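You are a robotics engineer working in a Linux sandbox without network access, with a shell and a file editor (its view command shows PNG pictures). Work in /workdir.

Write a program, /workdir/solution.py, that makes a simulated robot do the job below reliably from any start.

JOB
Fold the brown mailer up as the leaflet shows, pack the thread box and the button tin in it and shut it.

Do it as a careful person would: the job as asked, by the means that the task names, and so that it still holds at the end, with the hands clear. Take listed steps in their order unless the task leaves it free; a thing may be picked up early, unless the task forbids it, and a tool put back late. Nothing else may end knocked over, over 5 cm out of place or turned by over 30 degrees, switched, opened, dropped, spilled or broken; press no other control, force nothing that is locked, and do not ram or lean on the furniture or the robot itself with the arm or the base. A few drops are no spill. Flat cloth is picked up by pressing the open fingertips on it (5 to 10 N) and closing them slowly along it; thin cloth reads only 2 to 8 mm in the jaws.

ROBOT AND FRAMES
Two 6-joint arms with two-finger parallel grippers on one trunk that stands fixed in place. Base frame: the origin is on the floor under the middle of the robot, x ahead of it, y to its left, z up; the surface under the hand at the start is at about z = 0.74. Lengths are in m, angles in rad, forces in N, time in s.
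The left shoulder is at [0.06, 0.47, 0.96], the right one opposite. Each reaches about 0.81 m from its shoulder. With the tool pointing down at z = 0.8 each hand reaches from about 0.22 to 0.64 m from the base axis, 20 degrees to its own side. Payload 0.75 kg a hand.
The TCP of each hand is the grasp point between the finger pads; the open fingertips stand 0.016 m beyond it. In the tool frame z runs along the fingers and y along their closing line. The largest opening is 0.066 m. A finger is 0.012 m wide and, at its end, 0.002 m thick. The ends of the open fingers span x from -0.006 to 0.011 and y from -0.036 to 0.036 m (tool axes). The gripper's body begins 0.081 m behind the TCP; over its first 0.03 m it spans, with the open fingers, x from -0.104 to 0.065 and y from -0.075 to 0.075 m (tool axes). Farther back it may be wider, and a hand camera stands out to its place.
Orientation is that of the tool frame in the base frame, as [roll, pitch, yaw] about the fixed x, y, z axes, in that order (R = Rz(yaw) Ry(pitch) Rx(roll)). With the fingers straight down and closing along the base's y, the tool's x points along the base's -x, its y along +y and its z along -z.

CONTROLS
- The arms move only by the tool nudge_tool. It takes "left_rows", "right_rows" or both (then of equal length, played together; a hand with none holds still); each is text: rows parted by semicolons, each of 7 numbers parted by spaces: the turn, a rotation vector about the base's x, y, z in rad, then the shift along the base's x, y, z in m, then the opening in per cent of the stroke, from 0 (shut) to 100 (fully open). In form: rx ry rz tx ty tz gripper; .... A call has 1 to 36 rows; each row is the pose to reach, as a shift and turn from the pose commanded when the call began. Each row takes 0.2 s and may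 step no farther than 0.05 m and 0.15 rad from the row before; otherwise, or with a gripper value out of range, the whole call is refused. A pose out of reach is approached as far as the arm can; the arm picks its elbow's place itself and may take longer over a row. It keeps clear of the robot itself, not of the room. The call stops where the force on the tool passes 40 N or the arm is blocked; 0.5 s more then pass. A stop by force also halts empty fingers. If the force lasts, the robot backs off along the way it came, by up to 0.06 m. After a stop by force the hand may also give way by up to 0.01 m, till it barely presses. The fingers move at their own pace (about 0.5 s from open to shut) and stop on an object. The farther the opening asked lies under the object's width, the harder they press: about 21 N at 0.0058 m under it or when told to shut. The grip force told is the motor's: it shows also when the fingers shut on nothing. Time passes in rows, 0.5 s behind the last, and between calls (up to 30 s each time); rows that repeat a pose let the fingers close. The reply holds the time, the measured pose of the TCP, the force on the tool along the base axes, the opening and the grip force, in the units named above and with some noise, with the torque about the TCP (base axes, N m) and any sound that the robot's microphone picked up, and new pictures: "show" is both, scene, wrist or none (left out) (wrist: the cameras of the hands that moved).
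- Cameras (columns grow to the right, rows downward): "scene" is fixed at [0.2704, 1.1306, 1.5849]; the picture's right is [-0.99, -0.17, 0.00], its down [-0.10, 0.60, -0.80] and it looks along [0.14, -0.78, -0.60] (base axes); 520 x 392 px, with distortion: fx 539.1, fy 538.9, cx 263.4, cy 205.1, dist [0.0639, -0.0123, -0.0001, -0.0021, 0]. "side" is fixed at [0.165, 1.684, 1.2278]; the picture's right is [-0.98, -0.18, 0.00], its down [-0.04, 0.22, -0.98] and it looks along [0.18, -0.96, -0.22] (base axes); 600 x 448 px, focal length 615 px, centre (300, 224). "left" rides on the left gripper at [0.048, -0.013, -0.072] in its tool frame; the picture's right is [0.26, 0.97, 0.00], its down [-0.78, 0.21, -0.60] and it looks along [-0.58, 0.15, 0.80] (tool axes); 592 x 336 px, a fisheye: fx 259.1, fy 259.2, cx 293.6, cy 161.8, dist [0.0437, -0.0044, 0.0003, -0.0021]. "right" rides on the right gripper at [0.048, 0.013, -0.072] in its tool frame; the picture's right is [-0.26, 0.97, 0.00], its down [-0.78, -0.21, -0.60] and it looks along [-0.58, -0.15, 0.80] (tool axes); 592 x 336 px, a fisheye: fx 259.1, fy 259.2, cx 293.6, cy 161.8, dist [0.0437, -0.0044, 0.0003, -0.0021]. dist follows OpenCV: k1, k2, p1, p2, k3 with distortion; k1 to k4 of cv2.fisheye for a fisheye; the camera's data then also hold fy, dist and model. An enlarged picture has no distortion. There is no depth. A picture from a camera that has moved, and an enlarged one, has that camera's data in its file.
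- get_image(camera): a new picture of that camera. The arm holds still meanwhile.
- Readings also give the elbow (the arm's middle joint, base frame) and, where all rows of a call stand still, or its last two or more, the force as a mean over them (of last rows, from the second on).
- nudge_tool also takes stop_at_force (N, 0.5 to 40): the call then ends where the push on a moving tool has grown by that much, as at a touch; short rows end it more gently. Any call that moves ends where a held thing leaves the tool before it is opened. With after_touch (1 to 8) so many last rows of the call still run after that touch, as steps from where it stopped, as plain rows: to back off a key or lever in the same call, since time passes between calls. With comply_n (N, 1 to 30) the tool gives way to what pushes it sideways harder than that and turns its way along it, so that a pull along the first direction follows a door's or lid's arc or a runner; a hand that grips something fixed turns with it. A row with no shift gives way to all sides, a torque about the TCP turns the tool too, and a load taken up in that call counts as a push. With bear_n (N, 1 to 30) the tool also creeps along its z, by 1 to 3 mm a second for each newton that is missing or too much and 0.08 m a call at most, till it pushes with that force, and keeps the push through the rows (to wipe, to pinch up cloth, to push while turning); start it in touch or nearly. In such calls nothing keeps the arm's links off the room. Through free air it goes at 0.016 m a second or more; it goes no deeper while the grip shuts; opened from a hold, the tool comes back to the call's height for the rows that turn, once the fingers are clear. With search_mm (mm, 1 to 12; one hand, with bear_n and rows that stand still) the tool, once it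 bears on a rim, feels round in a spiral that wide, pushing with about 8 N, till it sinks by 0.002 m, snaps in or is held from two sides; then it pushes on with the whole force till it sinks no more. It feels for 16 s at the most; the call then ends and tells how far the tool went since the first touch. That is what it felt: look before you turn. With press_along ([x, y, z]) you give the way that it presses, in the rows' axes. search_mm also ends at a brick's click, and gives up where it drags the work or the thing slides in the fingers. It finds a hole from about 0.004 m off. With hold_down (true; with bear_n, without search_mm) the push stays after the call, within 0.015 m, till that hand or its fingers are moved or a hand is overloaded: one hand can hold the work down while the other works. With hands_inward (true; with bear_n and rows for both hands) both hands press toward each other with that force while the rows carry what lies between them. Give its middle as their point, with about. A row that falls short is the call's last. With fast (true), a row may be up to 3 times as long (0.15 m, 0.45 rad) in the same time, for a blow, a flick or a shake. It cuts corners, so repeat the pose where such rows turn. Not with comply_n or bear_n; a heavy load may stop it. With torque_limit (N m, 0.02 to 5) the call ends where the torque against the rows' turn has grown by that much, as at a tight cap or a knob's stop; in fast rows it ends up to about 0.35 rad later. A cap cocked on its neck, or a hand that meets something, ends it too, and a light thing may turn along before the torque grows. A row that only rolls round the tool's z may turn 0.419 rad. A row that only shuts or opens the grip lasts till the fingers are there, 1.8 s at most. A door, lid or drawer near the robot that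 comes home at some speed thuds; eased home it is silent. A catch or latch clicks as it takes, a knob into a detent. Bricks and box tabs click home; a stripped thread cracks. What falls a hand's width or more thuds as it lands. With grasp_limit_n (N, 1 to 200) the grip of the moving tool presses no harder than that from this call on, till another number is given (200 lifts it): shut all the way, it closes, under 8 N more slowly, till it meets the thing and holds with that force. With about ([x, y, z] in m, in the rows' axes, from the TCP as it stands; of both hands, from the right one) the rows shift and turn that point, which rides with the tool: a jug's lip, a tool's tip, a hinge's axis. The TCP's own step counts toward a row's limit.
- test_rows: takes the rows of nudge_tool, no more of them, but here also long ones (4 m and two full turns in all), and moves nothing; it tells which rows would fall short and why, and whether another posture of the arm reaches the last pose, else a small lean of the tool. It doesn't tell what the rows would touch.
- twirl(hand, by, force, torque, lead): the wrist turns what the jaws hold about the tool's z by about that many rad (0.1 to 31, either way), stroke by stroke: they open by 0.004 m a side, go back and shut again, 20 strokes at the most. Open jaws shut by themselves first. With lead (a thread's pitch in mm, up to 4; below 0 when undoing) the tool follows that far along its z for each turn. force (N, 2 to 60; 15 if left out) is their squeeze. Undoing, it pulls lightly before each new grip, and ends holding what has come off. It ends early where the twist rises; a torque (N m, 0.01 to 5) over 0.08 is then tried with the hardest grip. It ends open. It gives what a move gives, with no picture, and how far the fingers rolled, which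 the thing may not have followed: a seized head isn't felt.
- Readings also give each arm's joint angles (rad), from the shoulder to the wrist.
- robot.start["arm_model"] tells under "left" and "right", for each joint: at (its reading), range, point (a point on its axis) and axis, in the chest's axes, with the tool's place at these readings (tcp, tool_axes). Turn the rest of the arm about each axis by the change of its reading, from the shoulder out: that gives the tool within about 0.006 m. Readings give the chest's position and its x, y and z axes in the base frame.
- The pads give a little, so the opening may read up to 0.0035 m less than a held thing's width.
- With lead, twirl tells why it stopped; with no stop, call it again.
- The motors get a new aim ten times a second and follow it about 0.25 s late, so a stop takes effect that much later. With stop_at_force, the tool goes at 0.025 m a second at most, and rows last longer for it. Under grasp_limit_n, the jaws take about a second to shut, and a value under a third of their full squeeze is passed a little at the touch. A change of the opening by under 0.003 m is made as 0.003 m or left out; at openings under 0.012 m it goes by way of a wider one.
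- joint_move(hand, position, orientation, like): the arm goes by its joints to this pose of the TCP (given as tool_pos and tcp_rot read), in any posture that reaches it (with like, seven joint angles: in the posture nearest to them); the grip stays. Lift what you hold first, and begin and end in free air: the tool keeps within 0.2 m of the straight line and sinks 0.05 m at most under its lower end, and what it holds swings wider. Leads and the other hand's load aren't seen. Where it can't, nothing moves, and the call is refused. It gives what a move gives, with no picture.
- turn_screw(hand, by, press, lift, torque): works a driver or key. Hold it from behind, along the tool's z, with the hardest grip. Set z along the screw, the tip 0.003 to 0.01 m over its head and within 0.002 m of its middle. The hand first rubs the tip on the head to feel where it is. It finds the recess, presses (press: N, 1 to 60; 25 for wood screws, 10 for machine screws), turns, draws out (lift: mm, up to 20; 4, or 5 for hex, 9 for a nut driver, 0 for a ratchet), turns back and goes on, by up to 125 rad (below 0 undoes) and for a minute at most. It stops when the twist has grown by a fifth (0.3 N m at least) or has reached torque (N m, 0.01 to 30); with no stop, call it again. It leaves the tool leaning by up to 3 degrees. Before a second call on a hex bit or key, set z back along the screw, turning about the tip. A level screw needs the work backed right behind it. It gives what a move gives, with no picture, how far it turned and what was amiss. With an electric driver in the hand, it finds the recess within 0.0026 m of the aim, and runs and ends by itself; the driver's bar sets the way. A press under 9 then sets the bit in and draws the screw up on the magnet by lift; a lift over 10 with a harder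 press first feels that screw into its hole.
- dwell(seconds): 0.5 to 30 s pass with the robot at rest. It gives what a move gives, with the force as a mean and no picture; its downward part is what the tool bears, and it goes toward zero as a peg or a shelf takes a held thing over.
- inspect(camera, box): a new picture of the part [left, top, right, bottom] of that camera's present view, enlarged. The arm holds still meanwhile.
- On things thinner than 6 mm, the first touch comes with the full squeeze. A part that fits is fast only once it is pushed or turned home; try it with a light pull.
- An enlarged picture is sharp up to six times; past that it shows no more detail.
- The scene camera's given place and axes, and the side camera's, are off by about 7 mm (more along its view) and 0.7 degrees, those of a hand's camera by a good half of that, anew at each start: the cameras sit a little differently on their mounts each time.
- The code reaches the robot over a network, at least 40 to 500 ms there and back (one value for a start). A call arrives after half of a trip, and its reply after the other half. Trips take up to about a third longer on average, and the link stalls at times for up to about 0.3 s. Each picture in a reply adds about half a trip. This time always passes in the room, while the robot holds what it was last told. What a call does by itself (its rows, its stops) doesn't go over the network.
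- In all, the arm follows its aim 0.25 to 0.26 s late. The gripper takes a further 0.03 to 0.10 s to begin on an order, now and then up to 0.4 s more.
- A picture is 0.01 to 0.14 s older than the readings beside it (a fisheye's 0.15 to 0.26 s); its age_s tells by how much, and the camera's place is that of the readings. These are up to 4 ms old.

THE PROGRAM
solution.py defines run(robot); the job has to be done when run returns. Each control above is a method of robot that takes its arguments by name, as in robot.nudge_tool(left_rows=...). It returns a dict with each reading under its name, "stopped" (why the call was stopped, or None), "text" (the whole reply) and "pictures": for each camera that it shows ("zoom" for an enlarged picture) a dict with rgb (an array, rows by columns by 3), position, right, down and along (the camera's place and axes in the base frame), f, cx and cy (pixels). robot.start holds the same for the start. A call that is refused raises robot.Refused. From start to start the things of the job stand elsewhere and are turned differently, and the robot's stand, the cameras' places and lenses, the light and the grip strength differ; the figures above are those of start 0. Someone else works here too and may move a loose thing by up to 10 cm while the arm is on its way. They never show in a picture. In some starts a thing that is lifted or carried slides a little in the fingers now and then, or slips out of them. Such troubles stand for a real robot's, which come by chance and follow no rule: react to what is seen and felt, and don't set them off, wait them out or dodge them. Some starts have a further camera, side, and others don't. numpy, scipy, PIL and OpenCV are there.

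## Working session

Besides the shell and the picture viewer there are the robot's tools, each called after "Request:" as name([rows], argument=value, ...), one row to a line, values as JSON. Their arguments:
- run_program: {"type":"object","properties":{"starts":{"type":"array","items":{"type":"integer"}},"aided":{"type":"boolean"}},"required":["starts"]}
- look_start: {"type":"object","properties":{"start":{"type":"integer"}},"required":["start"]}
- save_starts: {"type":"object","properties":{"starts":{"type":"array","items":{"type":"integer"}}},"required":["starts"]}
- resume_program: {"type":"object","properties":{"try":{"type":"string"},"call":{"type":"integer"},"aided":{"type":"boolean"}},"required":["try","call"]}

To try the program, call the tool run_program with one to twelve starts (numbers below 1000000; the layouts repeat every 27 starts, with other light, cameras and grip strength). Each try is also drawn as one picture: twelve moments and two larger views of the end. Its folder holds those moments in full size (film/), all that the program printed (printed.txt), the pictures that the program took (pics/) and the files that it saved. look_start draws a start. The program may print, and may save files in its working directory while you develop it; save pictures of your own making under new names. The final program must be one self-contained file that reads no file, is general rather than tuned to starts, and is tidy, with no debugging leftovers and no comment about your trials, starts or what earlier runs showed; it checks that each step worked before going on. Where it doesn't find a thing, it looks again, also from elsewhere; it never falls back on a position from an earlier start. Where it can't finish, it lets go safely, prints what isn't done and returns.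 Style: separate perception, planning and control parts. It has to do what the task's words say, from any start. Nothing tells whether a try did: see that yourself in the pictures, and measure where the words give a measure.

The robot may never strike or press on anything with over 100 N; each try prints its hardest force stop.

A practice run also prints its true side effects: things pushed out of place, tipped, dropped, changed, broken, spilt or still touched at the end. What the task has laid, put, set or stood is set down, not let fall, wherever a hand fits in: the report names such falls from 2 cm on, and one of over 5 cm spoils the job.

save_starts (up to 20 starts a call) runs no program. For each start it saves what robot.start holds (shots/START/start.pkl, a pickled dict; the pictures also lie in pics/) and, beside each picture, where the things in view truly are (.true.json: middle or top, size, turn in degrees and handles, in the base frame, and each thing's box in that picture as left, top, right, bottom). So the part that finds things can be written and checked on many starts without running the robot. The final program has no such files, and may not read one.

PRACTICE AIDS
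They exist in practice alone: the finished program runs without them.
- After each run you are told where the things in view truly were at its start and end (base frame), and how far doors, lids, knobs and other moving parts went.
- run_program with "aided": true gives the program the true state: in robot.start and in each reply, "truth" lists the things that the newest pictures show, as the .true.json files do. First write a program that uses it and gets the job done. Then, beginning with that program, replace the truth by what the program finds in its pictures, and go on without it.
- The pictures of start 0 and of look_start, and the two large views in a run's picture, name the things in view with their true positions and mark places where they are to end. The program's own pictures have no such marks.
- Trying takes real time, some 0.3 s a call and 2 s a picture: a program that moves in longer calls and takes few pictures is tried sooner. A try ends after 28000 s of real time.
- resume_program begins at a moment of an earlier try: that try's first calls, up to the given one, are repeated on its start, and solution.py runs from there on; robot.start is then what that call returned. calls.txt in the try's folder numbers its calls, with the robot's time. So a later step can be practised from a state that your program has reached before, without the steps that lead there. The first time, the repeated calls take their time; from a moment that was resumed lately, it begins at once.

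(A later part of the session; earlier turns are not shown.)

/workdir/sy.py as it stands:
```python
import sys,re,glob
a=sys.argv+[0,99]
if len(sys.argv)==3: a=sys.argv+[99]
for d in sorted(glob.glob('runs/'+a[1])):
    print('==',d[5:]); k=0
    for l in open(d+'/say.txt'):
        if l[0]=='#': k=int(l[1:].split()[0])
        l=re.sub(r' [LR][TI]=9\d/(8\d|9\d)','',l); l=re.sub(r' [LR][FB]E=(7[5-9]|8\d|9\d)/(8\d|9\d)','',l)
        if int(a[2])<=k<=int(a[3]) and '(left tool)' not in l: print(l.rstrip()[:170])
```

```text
truly, parts that move: brown mailer left front ear turns from 90 (shut) to 0 (open) degrees: -0 at the start, -17.2 to 163.9 on the way, 89.4 at the end; brown mailer left outer wall turns from 90 (shut) to 0 (open) degrees: -0 at the start, -0 to 90.4 on the way, 89.5 at the end; brown mailer front wall turns from 90 (shut) to 0 (open) degrees: 0 at the start, 0 to 144.4 on the way, 89.1 at the end; brown mailer left wall top turns from 90 (shut) to 0 (open) degrees: -0 at the start, -0 to 98.2 on the way, 90.5 at the end; brown mailer right inner wall turns from 90 (shut) to 0 (open) degrees: -0 at the start, -0 to 111.6 on the way, 94.4 at the end; brown mailer left inner wall turns from 90 (shut) to 0 (open) degrees: -0 at the start, -0 to 109.5 on the way, 88.8 at the end; brown mailer left back ear turns from 90 (shut) to 0 (open) degrees: 0 at the start, -32.1 to 152.8 on the way, 89.5 at the end; brown mailer back wall turns from 90 (shut) to 0 (open) degrees: -0 at the start, -0 to 149.4 on the way, 91.3 at the end
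step 20 DONE

start 603: the program ran to its end; ended at 1065 s after 555 calls; force stops 0; side effects: none; picture: runs/101_start603/film.png
truly, at the start (base frame, m): brown mailer middle [0.309, 0.092, 0.741], turned -107.0 degrees; thread box middle [0.452, -0.267, 0.753], turned -15.0 degrees; brown mailer inside top [0.312, 0.091, 0.743], turned -107.0 degrees; button tin middle [0.436, -0.351, 0.752], turned -1.0 degrees; goods tray middle [0.445, -0.306, 0.746], turned -11.0 degrees; brown mailer back wall middle [0.386, 0.068, 0.741], turned to -0.0 degrees (shut 90.0, open 0.0); brown mailer right inner wall middle [0.254, -0.082, 0.741], turned to -0.0 degrees (shut 90.0, open 0.0); brown mailer right lid wing middle [0.433, -0.049, 0.741], turned to 0.0 degrees (shut 90.0, open 0.0); brown mailer right back ear middle [0.353, -0.034, 0.741], turned to 0.0 degrees (shut 90.0, open 0.0); brown mailer left outer wall middle [0.343, 0.205, 0.741], turned to -0.0 degrees (shut 90.0, open 0.0); brown mailer front wall middle [0.231, 0.116, 0.741], turned to 0.0 degrees (shut 90.0, open 0.0); brown mailer left back ear middle [0.416, 0.172, 0.741], turned to 0.0 degrees (shut 90.0, open 0.0); brown mailer right wall top middle [0.264, -0.052, 0.741], turned to -0.0 degrees (shut 90.0, open 0.0); brown mailer right outer wall middle [0.274, -0.02, 0.741], turned to -0.0 degrees (shut 90.0, open 0.0); brown mailer lid middle [0.462, 0.045, 0.741], turned to -0.0 degrees (shut 90.0, open 0.0); brown mailer left wall top middle [0.353, 0.237, 0.741], turned to -0.0 degrees (shut 90.0, open 0.0)
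truly, at the end (base frame, m): brown mailer middle [0.342, 0.096, 0.741], turned -92.0 degrees; thread box middle [0.349, 0.144, 0.752], turned 170.0 degrees; brown mailer inside top [0.346, 0.096, 0.743], turned -92.0 degrees; button tin middle [0.35, 0.079, 0.751], turned -63.0 degrees; brown mailer left wall top middle [0.346, 0.182, 0.8], turned to 93.8 degrees (shut 90.0, open 0.0); brown mailer left outer wall middle [0.346, 0.185, 0.771], turned to 89.5 degrees (shut 90.0, open 0.0); brown mailer left lid wing middle [0.346, 0.174, 0.777], turned to 89.0 degrees (shut 90.0, open 0.0); brown mailer left front ear middle [0.316, 0.183, 0.77], turned to 89.4 degrees (shut 90.0, open 0.0); brown mailer left inner wall middle [0.345, 0.178, 0.771], turned to 85.5 degrees (shut 90.0, open 0.0); brown mailer left back ear middle [0.374, 0.18, 0.769], turned to 89.5 degrees (shut 90.0, open 0.0); goods tray middle [0.445, -0.306, 0.746], turned -11.0 degrees; brown mailer lid middle [0.343, 0.096, 0.798], turned to 91.4 degrees (shut 90.0, open 0.0); brown mailer front wall middle [0.29, 0.098, 0.771], turned to 89.1 degrees (shut 90.0, open 0.0); brown mailer tuck flap middle [0.293, 0.098, 0.77], turned to 88.2 degrees (shut 90.0, open 0.0); brown mailer back wall middle [0.393, 0.094, 0.771], turned to 91.3 degrees (shut 90.0, open 0.0); brown mailer right wall top middle [0.339, 0.011, 0.801], turned to 85.0 degrees (shut 90.0, open 0.0)
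truly, parts that move: brown mailer back wall turns from 90 (shut) to 0 (open) degrees: -0 at the start, -0 to 151.8 on the way, 91.3 at the end; brown mailer right inner wall turns from 90 (shut) to 0 (open) degrees: -0 at the start, -0 to 111.3 on the way, 94.3 at the end; brown mailer right lid wing turns from 90 (shut) to 0 (open) degrees: 0 at the start, -7.9 to 151.5 on the way, 89.5 at the end; brown mailer right back ear turns from 90 (shut) to 0 (open) degrees: 0 at the start, -41.6 to 157.6 on the way, 89.5 at the end; brown mailer left outer wall turns from 90 (shut) to 0 (open) degrees: -0 at the start, -0 to 90.5 on the way, 89.5 at the end; brown mailer front wall turns from 90 (shut) to 0 (open) degrees: 0 at the start, 0 to 146.8 on the way, 89.1 at the end; brown mailer left back ear turns from 90 (shut) to 0 (open) degrees: 0 at the start, -41.6 to 155 on the way, 89.5 at the end; brown mailer right wall top turns from 90 (shut) to 0 (open) degrees: -0 at the start, -0.1 to 98.1 on the way, 85 at the end
step 20 DONE

start 604: the program ran to its end; ended at 1255 s after 676 calls; force stops 0; side effects: none; picture: runs/101_start604/film.png
truly, at the start (base frame, m): brown mailer middle [0.298, 0.212, 0.741], turned -72.0 degrees; thread box middle [0.484, -0.131, 0.753], turned -102.0 degrees; brown mailer inside top [0.301, 0.214, 0.743], turned -72.0 degrees; button tin middle [0.4, -0.12, 0.752], turned -88.0 degrees; brown mailer left lid wing middle [0.419, 0.357, 0.741], turned to 0.0 degrees (shut 90.0, open 0.0); brown mailer left back ear middle [0.339, 0.34, 0.741], turned to 0.0 degrees (shut 90.0, open 0.0); brown mailer lid middle [0.45, 0.263, 0.741], turned to -0.0 degrees (shut 90.0, open 0.0); brown mailer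 back wall middle [0.375, 0.238, 0.741], turned to -0.0 degrees (shut 90.0, open 0.0); brown mailer tuck flap middle [0.522, 0.287, 0.741], turned to -0.0 degrees (shut 90.0, open 0.0); brown mailer left outer wall middle [0.26, 0.324, 0.741], turned to -0.0 degrees (shut 90.0, open 0.0); brown mailer left wall top middle [0.25, 0.356, 0.741], turned to -0.0 degrees (shut 90.0, open 0.0); brown mailer left inner wall middle [0.24, 0.386, 0.741], turned to -0.0 degrees (shut 90.0, open 0.0); brown mailer right lid wing middle [0.481, 0.17, 0.741], turned to 0.0 degrees (shut 90.0, open 0.0); brown mailer right back ear middle [0.407, 0.136, 0.741], turned to 0.0 degrees (shut 90.0, open 0.0); brown mailer left front ear middle [0.188, 0.289, 0.741], turned to -0.0 degrees (shut 90.0, open 0.0); brown mailer front wall middle [0.221, 0.187, 0.741], turned to 0.0 degrees (shut 90.0, open 0.0)
truly, at the end (base frame, m): brown mailer middle [0.334, 0.087, 0.741], turned -88.0 degrees; thread box middle [0.337, 0.133, 0.752], turned 172.0 degrees; brown mailer inside top [0.338, 0.088, 0.743], turned -88.0 degrees; button tin middle [0.338, 0.064, 0.751], turned -118.0 degrees; brown mailer left inner wall middle [0.327, 0.261, 0.769], turned to -0.3 degrees (shut 90.0, open 0.0); brown mailer left wall top middle [0.328, 0.237, 0.748], turned to 36.9 degrees (shut 90.0, open 0.0); brown mailer left lid wing middle [0.332, 0.165, 0.777], turned to 89.1 degrees (shut 90.0, open 0.0); brown mailer left back ear middle [0.359, 0.176, 0.769], turned to 83.7 degrees (shut 90.0, open 0.0); brown mailer left front ear middle [0.299, 0.18, 0.77], turned to 66.5 degrees (shut 90.0, open 0.0); brown mailer left outer wall middle [0.329, 0.205, 0.744], turned to 4.2 degrees (shut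 90.0, open 0.0); brown mailer lid middle [0.334, 0.087, 0.798], turned to 91.3 degrees (shut 90.0, open 0.0); brown mailer back wall middle [0.384, 0.089, 0.771], turned to 91.3 degrees (shut 90.0, open 0.0); goods tray middle [0.445, -0.126, 0.746], turned -98.0 degrees; brown mailer tuck flap middle [0.285, 0.086, 0.77], turned to 88.2 degrees (shut 90.0, open 0.0); brown mailer front wall middle [0.281, 0.085, 0.771], turned to 88.9 degrees (shut 90.0, open 0.0); yellow t-shirt middle [0.633, -0.401, 0.772], its own corners (two of the hem, then the upper outer ends) [[0.554, -0.405, 0.741], [0.626, -0.397, 0.741], [0.682, -0.499, 0.741], [0.578, -0.324, 0.741]], the middle of its top edge [0.717, -0.423, 0.745], 21% lying open
truly, parts that move: brown mailer left lid wing turns from 90 (shut) to 0 (open) degrees: 0 at the start, -0.8 to 150.7 on the way, 89.1 at the end; brown mailer left back ear turns from 90 (shut) to 0 (open) degrees: 0 at the start, -35.3 to 158 on the way, 83.7 at the end; brown mailer lid turns from 90 (shut) to 0 (open) degrees: -0 at the start, -2.8 to 91.4 on the way, 91.3 at the end; brown mailer back wall turns from 90 (shut) to 0 (open) degrees: -0 at the start, -0 to 150.2 on the way, 91.3 at the end; brown mailer tuck flap turns from 90 (shut) to 0 (open) degrees: -0 at the start, -0.2 to 123.4 on the way, 88.2 at the end; brown mailer left outer wall turns from 90 (shut) to 0 (open) degrees: -0 at the start, -0 to 6.1 on the way, 4.2 at the end; brown mailer left wall top turns from 90 (shut) to 0 (open) degrees: -0 at the start, -0 to 38 on the way, 36.9 at the end; brown mailer left inner wall turns from 90 (shut) to 0 (open) degrees: -0 at the start, -0.9 to 2.7 on the way, -0.3 at the end
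step 20 DONE

start 605: the program ran to its end; ended at 1040 s after 569 calls; force stops 0; side effects: none; picture: runs/101_start605/film.png
truly, at the start (base frame, m): brown mailer middle [0.342, 0.087, 0.741], turned -76.0 degrees; thread box middle [0.528, -0.209, 0.753], turned -62.0 degrees; brown mailer inside top [0.346, 0.088, 0.743], turned -76.0 degrees; button tin middle [0.455, -0.254, 0.752], turned -48.0 degrees; brown mailer back wall middle [0.421, 0.107, 0.741], turned to -0.0 degrees (shut 90.0, open 0.0); brown mailer front wall middle [0.264, 0.067, 0.741], turned to 0.0 degrees (shut 90.0, open 0.0); brown mailer left outer wall middle [0.313, 0.201, 0.741], turned to -0.0 degrees (shut 90.0, open 0.0); brown mailer right outer wall middle [0.371, -0.027, 0.741], turned to -0.0 degrees (shut 90.0, open 0.0); brown mailer left back ear middle [0.393, 0.211, 0.741], turned to 0.0 degrees (shut 90.0, open 0.0); brown mailer left front ear middle [0.238, 0.171, 0.741], turned to -0.0 degrees (shut 90.0, open 0.0); brown mailer right back ear middle [0.446, 0.003, 0.741], turned to 0.0 degrees (shut 90.0, open 0.0); brown mailer right front ear middle [0.291, -0.037, 0.741], turned to -0.0 degrees (shut 90.0, open 0.0); brown mailer left wall top middle [0.305, 0.233, 0.741], turned to -0.0 degrees (shut 90.0, open 0.0); brown mailer right wall top middle [0.379, -0.059, 0.741], turned to -0.0 degrees (shut 90.0, open 0.0); brown mailer lid middle [0.498, 0.127, 0.741], turned to -0.0 degrees (shut 90.0, open 0.0); brown mailer right inner wall middle [0.387, -0.09, 0.741], turned to -0.0 degrees (shut 90.0, open 0.0)
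truly, at the end (base frame, m): brown mailer middle [0.35, 0.098, 0.741], turned -89.0 degrees; thread box middle [0.354, 0.145, 0.752], turned -8.0 degrees; brown mailer inside top [0.354, 0.098, 0.743], turned -89.0 degrees; button tin middle [0.354, 0.074, 0.751], turned -48.0 degrees; brown mailer left wall top middle [0.349, 0.183, 0.801], turned to 89.2 degrees (shut 90.0, open 0.0); brown mailer left outer wall middle [0.349, 0.186, 0.771], turned to 89.5 degrees (shut 90.0, open 0.0); brown mailer left lid wing middle [0.35, 0.175, 0.777], turned to 89.1 degrees (shut 90.0, open 0.0); brown mailer left inner wall middle [0.349, 0.179, 0.772], turned to 90.1 degrees (shut 90.0, open 0.0); brown mailer left front ear middle [0.32, 0.183, 0.77], turned to 89.4 degrees (shut 90.0, open 0.0); brown mailer left back ear middle [0.377, 0.183, 0.769], turned to 89.5 degrees (shut 90.0, open 0.0); brown mailer lid middle [0.35, 0.098, 0.798], turned to 91.3 degrees (shut 90.0, open 0.0); goods tray middle [0.494, -0.23, 0.746], turned -58.0 degrees; brown mailer front wall middle [0.298, 0.097, 0.771], turned to 89.1 degrees (shut 90.0, open 0.0); brown mailer tuck flap middle [0.301, 0.097, 0.77], turned to 88.2 degrees (shut 90.0, open 0.0); brown mailer back wall middle [0.401, 0.098, 0.771], turned to 91.3 degrees (shut 90.0, open 0.0); brown mailer right wall top middle [0.351, 0.013, 0.801], turned to 83.7 degrees (shut 90.0, open 0.0)
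truly, parts that move: brown mailer back wall turns from 90 (shut) to 0 (open) degrees: -0 at the start, -0 to 152.4 on the way, 91.3 at the end; brown mailer front wall turns from 90 (shut) to 0 (open) degrees: 0 at the start, 0 to 145.1 on the way, 89.1 at the end; brown mailer left outer wall turns from 90 (shut) to 0 (open) degrees: -0 at the start, -0 to 90.5 on the way, 89.5 at the end; brown mailer right outer wall turns from 90 (shut) to 0 (open) degrees: -0 at the start, -0 to 90.4 on the way, 89.6 at the end; brown mailer left back ear turns from 90 (shut) to 0 (open) degrees: 0 at the start, -44 to 159.1 on the way, 89.5 at the end; brown mailer left front ear turns from 90 (shut) to 0 (open) degrees: -0 at the start, -19.2 to 162.7 on the way, 89.4 at the end; brown mailer right back ear turns from 90 (shut) to 0 (open) degrees: 0 at the start, -44 to 155.7 on the way, 89.5 at the end; brown mailer right front ear turns from 90 (shut) to 0 (open) degrees: -0 at the start, -19.2 to 143 on the way, 89.4 at the end
step 20 DONE

start 606: the program ran to its end; ended at 1140 s after 639 calls; force stops 0; side effects: none; picture: runs/101_start606/film.png
truly, at the start (base frame, m): brown mailer middle [0.401, 0.162, 0.741], turned -75.0 degrees; thread box middle [0.439, -0.202, 0.753], turned 7.0 degrees; brown mailer inside top [0.404, 0.163, 0.743], turned -75.0 degrees; button tin middle [0.456, -0.285, 0.752], turned 21.0 degrees; brown mailer front wall middle [0.323, 0.141, 0.741], turned to 0.0 degrees (shut 90.0, open 0.0); brown mailer back wall middle [0.479, 0.183, 0.741], turned to -0.0 degrees (shut 90.0, open 0.0); brown mailer left outer wall middle [0.37, 0.276, 0.741], turned to -0.0 degrees (shut 90.0, open 0.0); brown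 mailer right outer wall middle [0.431, 0.048, 0.741], turned to -0.0 degrees (shut 90.0, open 0.0); brown mailer left front ear middle [0.296, 0.245, 0.741], turned to -0.0 degrees (shut 90.0, open 0.0); brown mailer right front ear middle [0.352, 0.037, 0.741], turned to -0.0 degrees (shut 90.0, open 0.0); brown mailer left back ear middle [0.449, 0.286, 0.741], turned to 0.0 degrees (shut 90.0, open 0.0); brown mailer right back ear middle [0.505, 0.079, 0.741], turned to 0.0 degrees (shut 90.0, open 0.0); brown mailer left wall top middle [0.361, 0.307, 0.741], turned to -0.0 degrees (shut 90.0, open 0.0); brown mailer right wall top middle [0.44, 0.016, 0.741], turned to -0.0 degrees (shut 90.0, open 0.0); brown mailer lid middle [0.555, 0.204, 0.741], turned to -0.0 degrees (shut 90.0, open 0.0); brown mailer left inner wall middle [0.353, 0.338, 0.741], turned to -0.0 degrees (shut 90.0, open 0.0)
truly, at the end (base frame, m): brown mailer middle [0.365, 0.082, 0.741], turned -90.0 degrees; thread box middle [0.371, 0.125, 0.752], turned -10.0 degrees; brown mailer inside top [0.369, 0.082, 0.743], turned -90.0 degrees; button tin middle [0.365, 0.057, 0.751], turned 21.0 degrees; brown mailer left wall top middle [0.365, 0.167, 0.8], turned to 93.8 degrees (shut 90.0, open 0.0); brown mailer left outer wall middle [0.365, 0.17, 0.771], turned to 89.5 degrees (shut 90.0, open 0.0); brown mailer left lid wing middle [0.366, 0.159, 0.777], turned to 89.0 degrees (shut 90.0, open 0.0); brown mailer left front ear middle [0.336, 0.167, 0.77], turned to 89.4 degrees (shut 90.0, open 0.0); brown mailer left inner wall middle [0.365, 0.163, 0.771], turned to 85.5 degrees (shut 90.0, open 0.0); brown mailer left back ear middle [0.394, 0.167, 0.769], turned to 89.5 degrees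 (shut 90.0, open 0.0); goods tray middle [0.447, -0.241, 0.746], turned 11.0 degrees; brown mailer lid middle [0.366, 0.082, 0.798], turned to 91.4 degrees (shut 90.0, open 0.0); brown mailer front wall middle [0.314, 0.082, 0.771], turned to 89.2 degrees (shut 90.0, open 0.0); brown mailer tuck flap middle [0.317, 0.082, 0.77], turned to 88.2 degrees (shut 90.0, open 0.0); brown mailer back wall middle [0.416, 0.082, 0.771], turned to 91.3 degrees (shut 90.0, open 0.0); brown mailer right wall top middle [0.366, -0.003, 0.801], turned to 87.2 degrees (shut 90.0, open 0.0)
truly, parts that move: brown mailer front wall turns from 90 (shut) to 0 (open) degrees: 0 at the start, 0 to 143.2 on the way, 89.2 at the end; brown mailer back wall turns from 90 (shut) to 0 (open) degrees: -0 at the start, -0 to 148.9 on the way, 91.3 at the end; brown mailer left outer wall turns from 90 (shut) to 0 (open) degrees: -0 at the start, -0 to 90.5 on the way, 89.5 at the end; brown mailer right outer wall turns from 90 (shut) to 0 (open) degrees: -0 at the start, -0 to 90.4 on the way, 89.5 at the end; brown mailer left front ear turns from 90 (shut) to 0 (open) degrees: -0 at the start, -14.2 to 160.8 on the way, 89.4 at the end; brown mailer right front ear turns from 90 (shut) to 0 (open) degrees: -0 at the start, -14.2 to 141.2 on the way, 89.4 at the end; brown mailer left back ear turns from 90 (shut) to 0 (open) degrees: 0 at the start, -29.9 to 156 on the way, 89.5 at the end; brown mailer right back ear turns from 90 (shut) to 0 (open) degrees: 0 at the start, -29.9 to 155.8 on the way, 89.5 at the end
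step 20 DONE

start 607: the program ran to its end; ended at 1068 s after 567 calls; force stops 0; side effects: none; picture: runs/101_start607/film.png
truly, at the start (base frame, m): brown mailer middle [0.349, 0.144, 0.741], turned -69.0 degrees; thread box middle [0.458, -0.201, 0.753], turned -135.0 degrees; brown mailer inside top [0.353, 0.145, 0.743], turned -69.0 degrees; button tin middle [0.393, -0.146, 0.752], turned -121.0 degrees; brown mailer back wall middle [0.425, 0.173, 0.741], turned to -0.0 degrees (shut 90.0, open 0.0); brown mailer left back ear middle [0.385, 0.273, 0.741], turned to 0.0 degrees (shut 90.0, open 0.0); brown mailer left outer wall middle [0.307, 0.254, 0.741], turned to -0.0 degrees (shut 90.0, open 0.0); brown mailer front wall middle [0.274, 0.115, 0.741], turned to 0.0 degrees (shut 90.0, open 0.0); brown mailer lid middle [0.499, 0.202, 0.741], turned to -0.0 degrees (shut 90.0, open 0.0); brown mailer right back ear middle [0.462, 0.072, 0.741], turned to 0.0 degrees (shut 90.0, open 0.0); brown mailer left wall top middle [0.295, 0.285, 0.741], turned to -0.0 degrees (shut 90.0, open 0.0); brown mailer right outer wall middle [0.392, 0.034, 0.741], turned to -0.0 degrees (shut 90.0, open 0.0); brown mailer left lid wing middle [0.464, 0.294, 0.741], turned to 0.0 degrees (shut 90.0, open 0.0); brown mailer left front ear middle [0.236, 0.216, 0.741], turned to -0.0 degrees (shut 90.0, open 0.0); brown mailer right lid wing middle [0.535, 0.11, 0.741], turned to 0.0 degrees (shut 90.0, open 0.0); brown mailer left inner wall middle [0.284, 0.315, 0.741], turned to -0.0 degrees (shut 90.0, open 0.0)
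truly, at the end (base frame, m): brown mailer middle [0.348, 0.081, 0.741], turned -87.0 degrees; thread box middle [0.351, 0.126, 0.752], turned -8.0 degrees; brown mailer inside top [0.352, 0.081, 0.743], turned -87.0 degrees; button tin middle [0.354, 0.059, 0.751], turned -116.0 degrees; brown mailer left wall top middle [0.344, 0.166, 0.8], turned to 93.7 degrees (shut 90.0, open 0.0); brown mailer left outer wall middle [0.344, 0.169, 0.771], turned to 89.5 degrees (shut 90.0, open 0.0); brown mailer left lid wing middle [0.345, 0.158, 0.777], turned to 89.0 degrees (shut 90.0, open 0.0); brown mailer left back ear middle [0.372, 0.167, 0.769], turned to 89.5 degrees (shut 90.0, open 0.0); brown mailer left inner wall middle [0.344, 0.162, 0.771], turned to 85.5 degrees (shut 90.0, open 0.0); brown mailer left front ear middle [0.314, 0.164, 0.77], turned to 89.5 degrees (shut 90.0, open 0.0); goods tray middle [0.427, -0.175, 0.746], turned -131.0 degrees; brown mailer lid middle [0.348, 0.081, 0.798], turned to 91.4 degrees (shut 90.0, open 0.0); brown mailer back wall middle [0.399, 0.083, 0.771], turned to 91.3 degrees (shut 90.0, open 0.0); brown mailer front wall middle [0.296, 0.078, 0.771], turned to 89.1 degrees (shut 90.0, open 0.0); brown mailer tuck flap middle [0.299, 0.078, 0.77], turned to 88.2 degrees (shut 90.0, open 0.0); brown mailer right wall top middle [0.352, -0.004, 0.8], turned to 93.6 degrees (shut 90.0, open 0.0)
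truly, parts that move: brown mailer back wall turns from 90 (shut) to 0 (open) degrees: -0 at the start, -0 to 149.2 on the way, 91.3 at the end; brown mailer left back ear turns from 90 (shut) to 0 (open) degrees: 0 at the start, -31.4 to 157.1 on the way, 89.5 at the end; brown mailer left outer wall turns from 90 (shut) to 0 (open) degrees: -0 at the start, -0 to 90.5 on the way, 89.5 at the end; brown mailer front wall turns from 90 (shut) to 0 (open) degrees: 0 at the start, 0 to 146.9 on the way, 89.1 at the end; brown mailer lid turns from 90 (shut) to 0 (open) degrees: -0 at the start, -3.1 to 91.4 on the way, 91.4 at the end; brown mailer right back ear turns from 90 (shut) to 0 (open) degrees: 0 at the start, -31.4 to 157.6 on the way, 89.5 at the end; brown mailer left wall top turns from 90 (shut) to 0 (open) degrees: -0 at the start, -0 to 98.2 on the way, 93.7 at the end; brown mailer right outer wall turns from 90 (shut) to 0 (open) degrees: -0 at the start, -0 to 90.5 on the way, 89.5 at the end
step 20 DONE

start 608: the program ran to its end; ended at 335 s after 180 calls; force stops 0; side effects: none; picture: runs/101_start608/film.png
truly, at the start (base frame, m): brown mailer middle [0.296, 0.182, 0.741], turned -72.0 degrees; thread box middle [0.334, -0.167, 0.753], turned 41.0 degrees; brown mailer inside top [0.3, 0.184, 0.743], turned -72.0 degrees; button tin middle [0.393, -0.228, 0.752], turned 55.0 degrees; brown mailer back wall middle [0.373, 0.208, 0.741], turned to -0.0 degrees (shut 90.0, open 0.0); goods tray middle [0.362, -0.196, 0.746], turned 45.0 degrees; brown mailer lid middle [0.448, 0.233, 0.741], turned to -0.0 degrees (shut 90.0, open 0.0); brown mailer right back ear middle [0.405, 0.106, 0.741], turned to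 0.0 degrees (shut 90.0, open 0.0); brown mailer left back ear middle [0.337, 0.309, 0.741], turned to 0.0 degrees (shut 90.0, open 0.0); brown mailer right inner wall middle [0.354, 0.009, 0.741], turned to -0.0 degrees (shut 90.0, open 0.0); brown mailer right lid wing middle [0.48, 0.14, 0.741], turned to 0.0 degrees (shut 90.0, open 0.0); brown mailer right outer wall middle [0.333, 0.07, 0.741], turned to -0.0 degrees (shut 90.0, open 0.0); brown mailer left lid wing middle [0.417, 0.327, 0.741], turned to 0.0 degrees (shut 90.0, open 0.0); brown mailer left outer wall middle [0.259, 0.294, 0.741], turned to -0.0 degrees (shut 90.0, open 0.0); brown mailer right wall top middle [0.344, 0.039, 0.741], turned to -0.0 degrees (shut 90.0, open 0.0); brown mailer front wall middle [0.219, 0.157, 0.741], turned to 0.0 degrees (shut 90.0, open 0.0)
truly, at the end (base frame, m): brown mailer middle [0.319, 0.253, 0.742], turned -52.0 degrees; thread box middle [0.334, -0.167, 0.753], turned 41.0 degrees; brown mailer inside top [0.322, 0.255, 0.743], turned -52.0 degrees; button tin middle [0.393, -0.228, 0.752], turned 55.0 degrees; brown mailer back wall middle [0.383, 0.302, 0.742], turned to 0.0 degrees (shut 90.0, open 0.0); brown mailer front wall middle [0.274, 0.218, 0.77], turned to 79.3 degrees (shut 90.0, open 0.0); brown mailer left back ear middle [0.316, 0.386, 0.742], turned to 0.1 degrees (shut 90.0, open 0.0); brown mailer left front ear middle [0.208, 0.303, 0.769], turned to -0.6 degrees (shut 90.0, open 0.0); brown mailer left outer wall middle [0.247, 0.346, 0.742], turned to 0.2 degrees (shut 90.0, open 0.0); brown mailer lid middle [0.446, 0.351, 0.742], turned to 0.4 degrees (shut 90.0, open 0.0); brown mailer left lid wing middle [0.386, 0.429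, 0.742], turned to 0.8 degrees (shut 90.0, open 0.0); brown mailer left wall top middle [0.227, 0.372, 0.742], turned to 0.3 degrees (shut 90.0, open 0.0); goods tray middle [0.362, -0.196, 0.746], turned 45.0 degrees; brown mailer left inner wall middle [0.207, 0.397, 0.742], turned to 0.0 degrees (shut 90.0, open 0.0); brown mailer right back ear middle [0.447, 0.216, 0.742], turned to 0.2 degrees (shut 90.0, open 0.0); brown mailer right front ear middle [0.339, 0.133, 0.769], turned to -0.6 degrees (shut 90.0, open 0.0)
truly, parts that move: brown mailer back wall turns from 90 (shut) to 0 (open) degrees: -0 at the start, -0 to 0.7 on the way, 0 at the end; brown mailer lid turns from 90 (shut) to 0 (open) degrees: -0 at the start, -0 to 0.4 on the way, 0.4 at the end; brown mailer right back ear turns from 90 (shut) to 0 (open) degrees: 0 at the start, 0 to 0.2 on the way, 0.2 at the end; brown mailer left back ear turns from 90 (shut) to 0 (open) degrees: 0 at the start, 0 to 0.1 on the way, 0.1 at the end; brown mailer right inner wall turns from 90 (shut) to 0 (open) degrees: -0 at the start, -0.1 to -0 on the way, -0.1 at the end; brown mailer right lid wing turns from 90 (shut) to 0 (open) degrees: 0 at the start, 0 to 1.3 on the way, 0.7 at the end; brown mailer right outer wall turns from 90 (shut) to 0 (open) degrees: -0 at the start, -0 to 1.9 on the way, -0 at the end; brown mailer left lid wing turns from 90 (shut) to 0 (open) degrees: 0 at the start, 0 to 3.4 on the way, 0.8 at the end
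step 2 FAILURE Failure the mailer is not to be made out experiment:2306 go:2280 carry_out:2127 recover:2263 recover:1986 observe:1880

start 609: the program ran to its end; ended at 1230 s after 607 calls; force stops 0; side effects: none; picture: runs/101_start609/film.png
truly, at the start (base frame, m): brown mailer middle [0.375, 0.049, 0.741], turned -102.0 degrees; thread box middle [0.416, -0.223, 0.753], turned 67.0 degrees; brown mailer inside top [0.379, 0.048, 0.743], turned -102.0 degrees; button tin middle [0.497, -0.251, 0.752], turned 81.0 degrees; brown mailer left outer wall middle [0.399, 0.164, 0.741], turned to -0.0 degrees (shut 90.0, open 0.0); brown mailer left wall top middle [0.405, 0.197, 0.741], turned to -0.0 degrees (shut 90.0, open 0.0); brown mailer left front ear middle [0.319, 0.17, 0.741], turned to -0.0 degrees (shut 90.0, open 0.0); brown mailer left back ear middle [0.475, 0.138, 0.741], turned to 0.0 degrees (shut 90.0, open 0.0); brown mailer left inner wall middle [0.412, 0.228, 0.741], turned to -0.0 degrees (shut 90.0, open 0.0); brown mailer front wall middle [0.296, 0.065, 0.741], turned to 0.0 degrees (shut 90.0, open 0.0); brown mailer back wall middle [0.454, 0.032, 0.741], turned to -0.0 degrees (shut 90.0, open 0.0); brown mailer right inner wall middle [0.337, -0.13, 0.741], turned to -0.0 degrees (shut 90.0, open 0.0); goods tray middle [0.454, -0.236, 0.746], turned 71.0 degrees; brown mailer right wall top middle [0.344, -0.099, 0.741], turned to -0.0 degrees (shut 90.0, open 0.0); brown mailer left lid wing middle [0.552, 0.113, 0.741], turned to 0.0 degrees (shut 90.0, open 0.0); brown mailer right outer wall middle [0.351, -0.067, 0.741], turned to -0.0 degrees (shut 90.0, open 0.0)
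truly, at the end (base frame, m): brown mailer middle [0.359, 0.1, 0.741], turned -88.0 degrees; thread box middle [0.362, 0.14, 0.752], turned -17.0 degrees; brown mailer inside top [0.363, 0.1, 0.743], turned -88.0 degrees; button tin middle [0.361, 0.075, 0.751], turned 85.0 degrees; brown mailer left wall top middle [0.357, 0.185, 0.801], turned to 84.2 degrees (shut 90.0, open 0.0); brown mailer left outer wall middle [0.357, 0.189, 0.771], turned to 89.6 degrees (shut 90.0, open 0.0); brown mailer left lid wing middle [0.358, 0.178, 0.777], turned to 89.0 degrees (shut 90.0, open 0.0); brown mailer left inner wall middle [0.357, 0.182, 0.773], turned to 95.0 degrees (shut 90.0, open 0.0); brown mailer left front ear middle [0.327, 0.184, 0.77], turned to 89.5 degrees (shut 90.0, open 0.0); brown mailer left back ear middle [0.385, 0.186, 0.769], turned to 89.5 degrees (shut 90.0, open 0.0); goods tray middle [0.455, -0.237, 0.746], turned 71.0 degrees; brown mailer lid middle [0.36, 0.1, 0.798], turned to 91.4 degrees (shut 90.0, open 0.0); brown mailer back wall middle [0.41, 0.102, 0.771], turned to 91.3 degrees (shut 90.0, open 0.0); brown mailer front wall middle [0.307, 0.099, 0.771], turned to 89.1 degrees (shut 90.0, open 0.0); brown mailer tuck flap middle [0.31, 0.099, 0.77], turned to 88.2 degrees (shut 90.0, open 0.0); brown mailer right wall top middle [0.362, 0.015, 0.801], turned to 90.4 degrees (shut 90.0, open 0.0)
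truly, parts that move: brown mailer left outer wall turns from 90 (shut) to 0 (open) degrees: -0 at the start, -0 to 90.5 on the way, 89.6 at the end; brown mailer left wall top turns from 90 (shut) to 0 (open) degrees: -0 at the start, -0.1 to 98.2 on the way, 84.2 at the end; brown mailer left front ear turns from 90 (shut) to 0 (open) degrees: -0 at the start, -21.9 to 169.8 on the way, 89.5 at the end; brown mailer left back ear turns from 90 (shut) to 0 (open) degrees: 0 at the start, -36.5 to 156 on the way, 89.5 at the end; brown mailer left inner wall turns from 90 (shut) to 0 (open) degrees: -0 at the start, -0 to 111 on the way, 95 at the end; brown mailer front wall turns from 90 (shut) to 0 (open) degrees: 0 at the start, 0 to 146.1 on the way, 89.1 at the end; brown mailer back wall turns from 90 (shut) to 0 (open) degrees: -0 at the start, -0 to 150.5 on the way, 91.3 at the end; brown mailer right inner wall turns from 90 (shut) to 0 (open) degrees: -0 at the start, -0 to 111.7 on the way, 88.9 at the end
step 20 DONE
```

```bash
cd /workdir; for s in 600 601 602 603 604 605 606 607 608 609; do echo "== $s $(grep -h plan runs/101_start$s/say.txt)"; grep -h RECOVER runs/101_start$s/say.txt | cut -c1-130; done; python3 sy.py 101_start604 10 12 | cut -c1-170; python3 sy.py 101_start608 1 3 | cut -c1-170
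```

```text
== 600 plan {1: 6, 18: 1, 0: 28}
 RECOVER[80] injected 3/5 prise_front:1500 give_up:1239
 RECOVER[516] injected 7/15 shut_lid:2053 shut_lid:1790 give_up:1239
== 601 plan {6: 6, 17: 7, 3: 7}
 RECOVER[173] injected 4/5 fold_back:1555 give_up:1239
 RECOVER[228] injected 2/3 prepare:1965 bring:1956 hold:1935 take_hold:1928 hold_front:1381 pinch:1369 set_grip:1299 give_up:1239
 RECOVER[505] injected 2/2 fold_wing:2048 fold_wing:1749 give_up:1239
== 602 plan {7: 0, 5: 5, 9: 1}
 RECOVER[233] injected 2/2 fold_ear:1595 give_up:1239
 RECOVER[278] injected 2/2 prepare:1965 bring:1956 hold:1937 slide:1448 press:1314 give_up:1239
== 603 plan {15: 12, 7: 1, 14: 9}
 RECOVER[217] injected 1/1 fold_ear:1596 settle:1308 give_up:1239
 RECOVER[401] injected 1/1 pack:2045 put_in:1710 settle:1308 give_up:1239
 RECOVER[451] injected 1/2 fold_wing:2048 fold_wing:1749 give_up:1239
== 604 plan {8: 9, 18: 3, 5: 3}
 RECOVER[186] injected 11/14 fold_ear:1597 give_up:1239
 RECOVER[300] it did not hold
 RECOVER[331] it did not hold
 RECOVER[367] it did not hold
 RECOVER[618] injected 2/3 shut_lid:2053 shut_lid:1793 press_lid:1797 give_up:1239
 RECOVER[639] it did not hold
 RECOVER[660] it did not hold
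== 605 plan {19: 5, 17: 7, 3: 8}
 RECOVER[151] injected 5/5 fold_back:1555 give_up:1239
 RECOVER[179] the mailer is not to be made out prepare:1961 bring:1956 hold:1939 observe:1880
 RECOVER[497] injected 2/2 fold_wing:2048 fold_wing:1749 give_up:1239
== 606 plan {3: 0, 0: 33, 9: 12}
 RECOVER[151] injected 2/2 prepare:1969 hold:1934 free_hands:1945 release:1924 let_go:1410 give_up:1239
 RECOVER[261] it did not hold
 RECOVER[310] injected 3/3 roll_side:2016 stroke_side:1655 set_grip:1299 give_up:1239
 RECOVER[544] it did not hold
 RECOVER[582] it did not hold
== 607 plan {9: 9, 6: 4, 3: 6}
 RECOVER[152] injected 2/2 prepare:1969 hold:1935 take_hold:1928 hold_flat:1374 touch_down:1361 press:1314 give_up:1239
 RECOVER[238] injected 3/3 prepare:1965 bring:1956 hold:1935 take_hold:1928 hold_front:1381 pinch:1369 set_grip:1299 give_up:1239
 RECOVER[306] injected 6/6 roll_side:2016 squeeze_side:1639 give_up:1239
== 608 plan {0: 8, 7: 4, 2: 16}
 RECOVER[52] injected 2/2 prepare:1965 bring:1952 g:2272 drag:1430 touch_down:1361 press:1314 give_up:1239
 RECOVER[148] injected 3/3 lift_back:1992 take_hold:1927 release:1924 let_go:1408 set_grip:1299 give_up:1239
== 609 plan {17: 1, 3: 8, 11: 12}
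 RECOVER[190] injected 10/22 fold_back:1554 give_up:1239
 RECOVER[399] injected 1/4 roll_side:2019 press_side:1666 give_up:1239
 RECOVER[539] injected 1/1 fold_wing:2048 fold_wing:1744 settle:1308 give_up:1239
== 101_start604
#10 [267] t508 raise the left side
 O[275] q0.97 (351 93 y-1) d(-2 2 -0)  RT=84/93
 O[283] q0.99 (355 92 y0) d(-2 -0 0)  RT=84/93
  > lay_wing_back [283]
 O[300] q0.84 (357 93 y-1) d(-2 1 -1)  LO=28/? LW=0/6 RT=84/93
 RECOVER[300] it did not hold
 O[308] q0.83 (358 92 y-0) d(0 1 -0)  front=88/? back=90/? LO=17/? RT=84/93
 O[318] q0.83 (356 84 y-0) d(-2 -6 -0) t3 RT=84/93
 O[331] q0.85 (354 90 y0) d(-1 -1 -1)  LO=29/? RT=84/93
 RECOVER[331] it did not hold
 O[339] q0.86 (354 93 y1) d(-1 2 -0)  front=88/? back=90/? LO=18/? RT=84/93
 O[348] q0.87 (357 87 y0) d(-1 -6 0)  LO=23/? RT=84/93
  > lay_wing_back [348]
 O[367] q0.82 (356 92 y-1) d(-2 -1 -1)  LO=29/? LW=0/6 RT=84/93
 RECOVER[367] it did not hold
 O[375] q0.85 (356 93 y0) d(-1 2 0)  front=88/? back=90/? LO=18/? RT=84/93
 O[385] q0.80 (356 85 y1) d(-2 -6 -0) t3 LO=23/? RT=84/93
 O[399] q0.85 (355 91 y-1) d(-1 -1 -1)  LO=30/? RT=84/93
#11 [399] t703 roll the left side in
  > hold_ear [412]
  > loosen_side [417]
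  > loosen_side [425]
  > loosen_side [433]
 O[436] q0.61 (345 78 y8) d(2 -5 0)  LO=90/? LT=84/? LI=96/? LFE=90/? RT=84/96
 O[438] q0.58 (345 76 y8) d(2 -7 0)  LO=90/? LT=84/? LI=96/? LFE=90/? RT=84/96
 O[440] q0.55 (346 77 y8) d(3 -6 0)  LO=90/? LT=84/? LI=96/? LFE=90/? RT=84/96
#12 [440] t794 pack the thread box
 O[447] q0.66 (338 84 y11) d(-0 2 -0)  LI=96/-0 LFE=90/53 RT=84/94
 O[451] q0.74 (337 83 y11) d(-1 1 -0)  LT=84/38 LI=96/-0 LFE=90/53 RT=84/94
 O[460] q0.66 (352 101 y-1) d(-1 6 -1)  LO=90/3 LT=84/38 LFE=90/53 RT=84/94
 O[462] q0.75 (351 98 y0) d(-2 3 0)  LO=90/3 LT=84/38 LFE=90/53 RT=84/94
 O[469] q0.70 (353 97 y-0) d(0 1 -0)  LI=96/-0 LFE=90/53 RT=84/94
 O[473] q0.74 (352 96 y-0) d(-1 0 -0)  LT=84/38 LI=96/-0 LFE=90/53 RT=84/94
 G[476] thread box q1.07 uv(131 -228) z753 t0 d(-2 -1 0)
 G[479] thread box q1.05 uv(130 -228) z753 t0 d(-3 -1 -0)
 O[486] q0.75 (355 94 y1) d(2 -2 1)  LI=96/-0 LFE=90/53 RT=84/94
 O[499] q0.75 (351 94 y0) d(0 2 -1)  LI=96/-0 LFE=90/53 RT=84/94
 G[499] thread box q1.07 uv(5 -24) z752 t0 d(-2 1 0)
== 101_start608
#1 [110] t192 fold the front wall
 O[121] q0.99 (379 207 y0) d(-3 -1 -1)  front=85/84 LFE=-1/-1 RFE=-3/-1
#2 [121] t225 lift the back wall
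 O[127] q0.99 (378 207 y0) d(-4 -0 -1)
 O[136] q1.00 (370 212 y1) d(-4 -1 -1)
 RECOVER[148] injected 3/3 lift_back:1992 take_hold:1927 release:1924 let_go:1408 set_grip:1299 give_up:1239
 O[160] q0.19 (352 250 y18) d(25 7 -4) t57 front=23/? back=80/1 LW=-81/2
 O[164] q0.11 (352 260 y17) d(33 7 -21)  front=42/79 back=83/0 LW=-59/1
 O[168] q0.18 (318 265 y37) d(-1 12 -1)  front=63/79 back=72/0 LW=48/1
 O[172] q0.21 (389 247 y-5) d(70 -6 -43)  front=23/79 back=89/0 lid=134/0 LO=-25/0 LT=19/? LI=28/? LFE=3/? RO=107/-0 RT=17/0 RI=4/-0 RFE=77/-1 RBE=30/? RW=-17/1
 O[176] q0.12 (329 316 y6) d(10 63 -32)  front=40/79 lid=-5/0 tuck=135/0 LO=145/0 LI=-4/0 LFE=-30/-1 RO=4/-0 RT=47/0 RI=-9/-0 RFE=36/-1 RBE=60/0 RW=45/1
 O[180] q-0.19 (318 317 y4) d(-1 64 -34)  front=58/79 back=9/0 lid=-12/0 tuck=152/0 LO=143/0 LT=11/0 LW=-7/1 RO=82/-0 RT=4/0 RI=23/-0 RFE=36/-1 RBE=6/0 RW=-51/1
FAILURE Failure the mailer is not to be made out experiment:2306 go:2280 carry_out:2127 recover:2263 recover:1986 observe:1880
```

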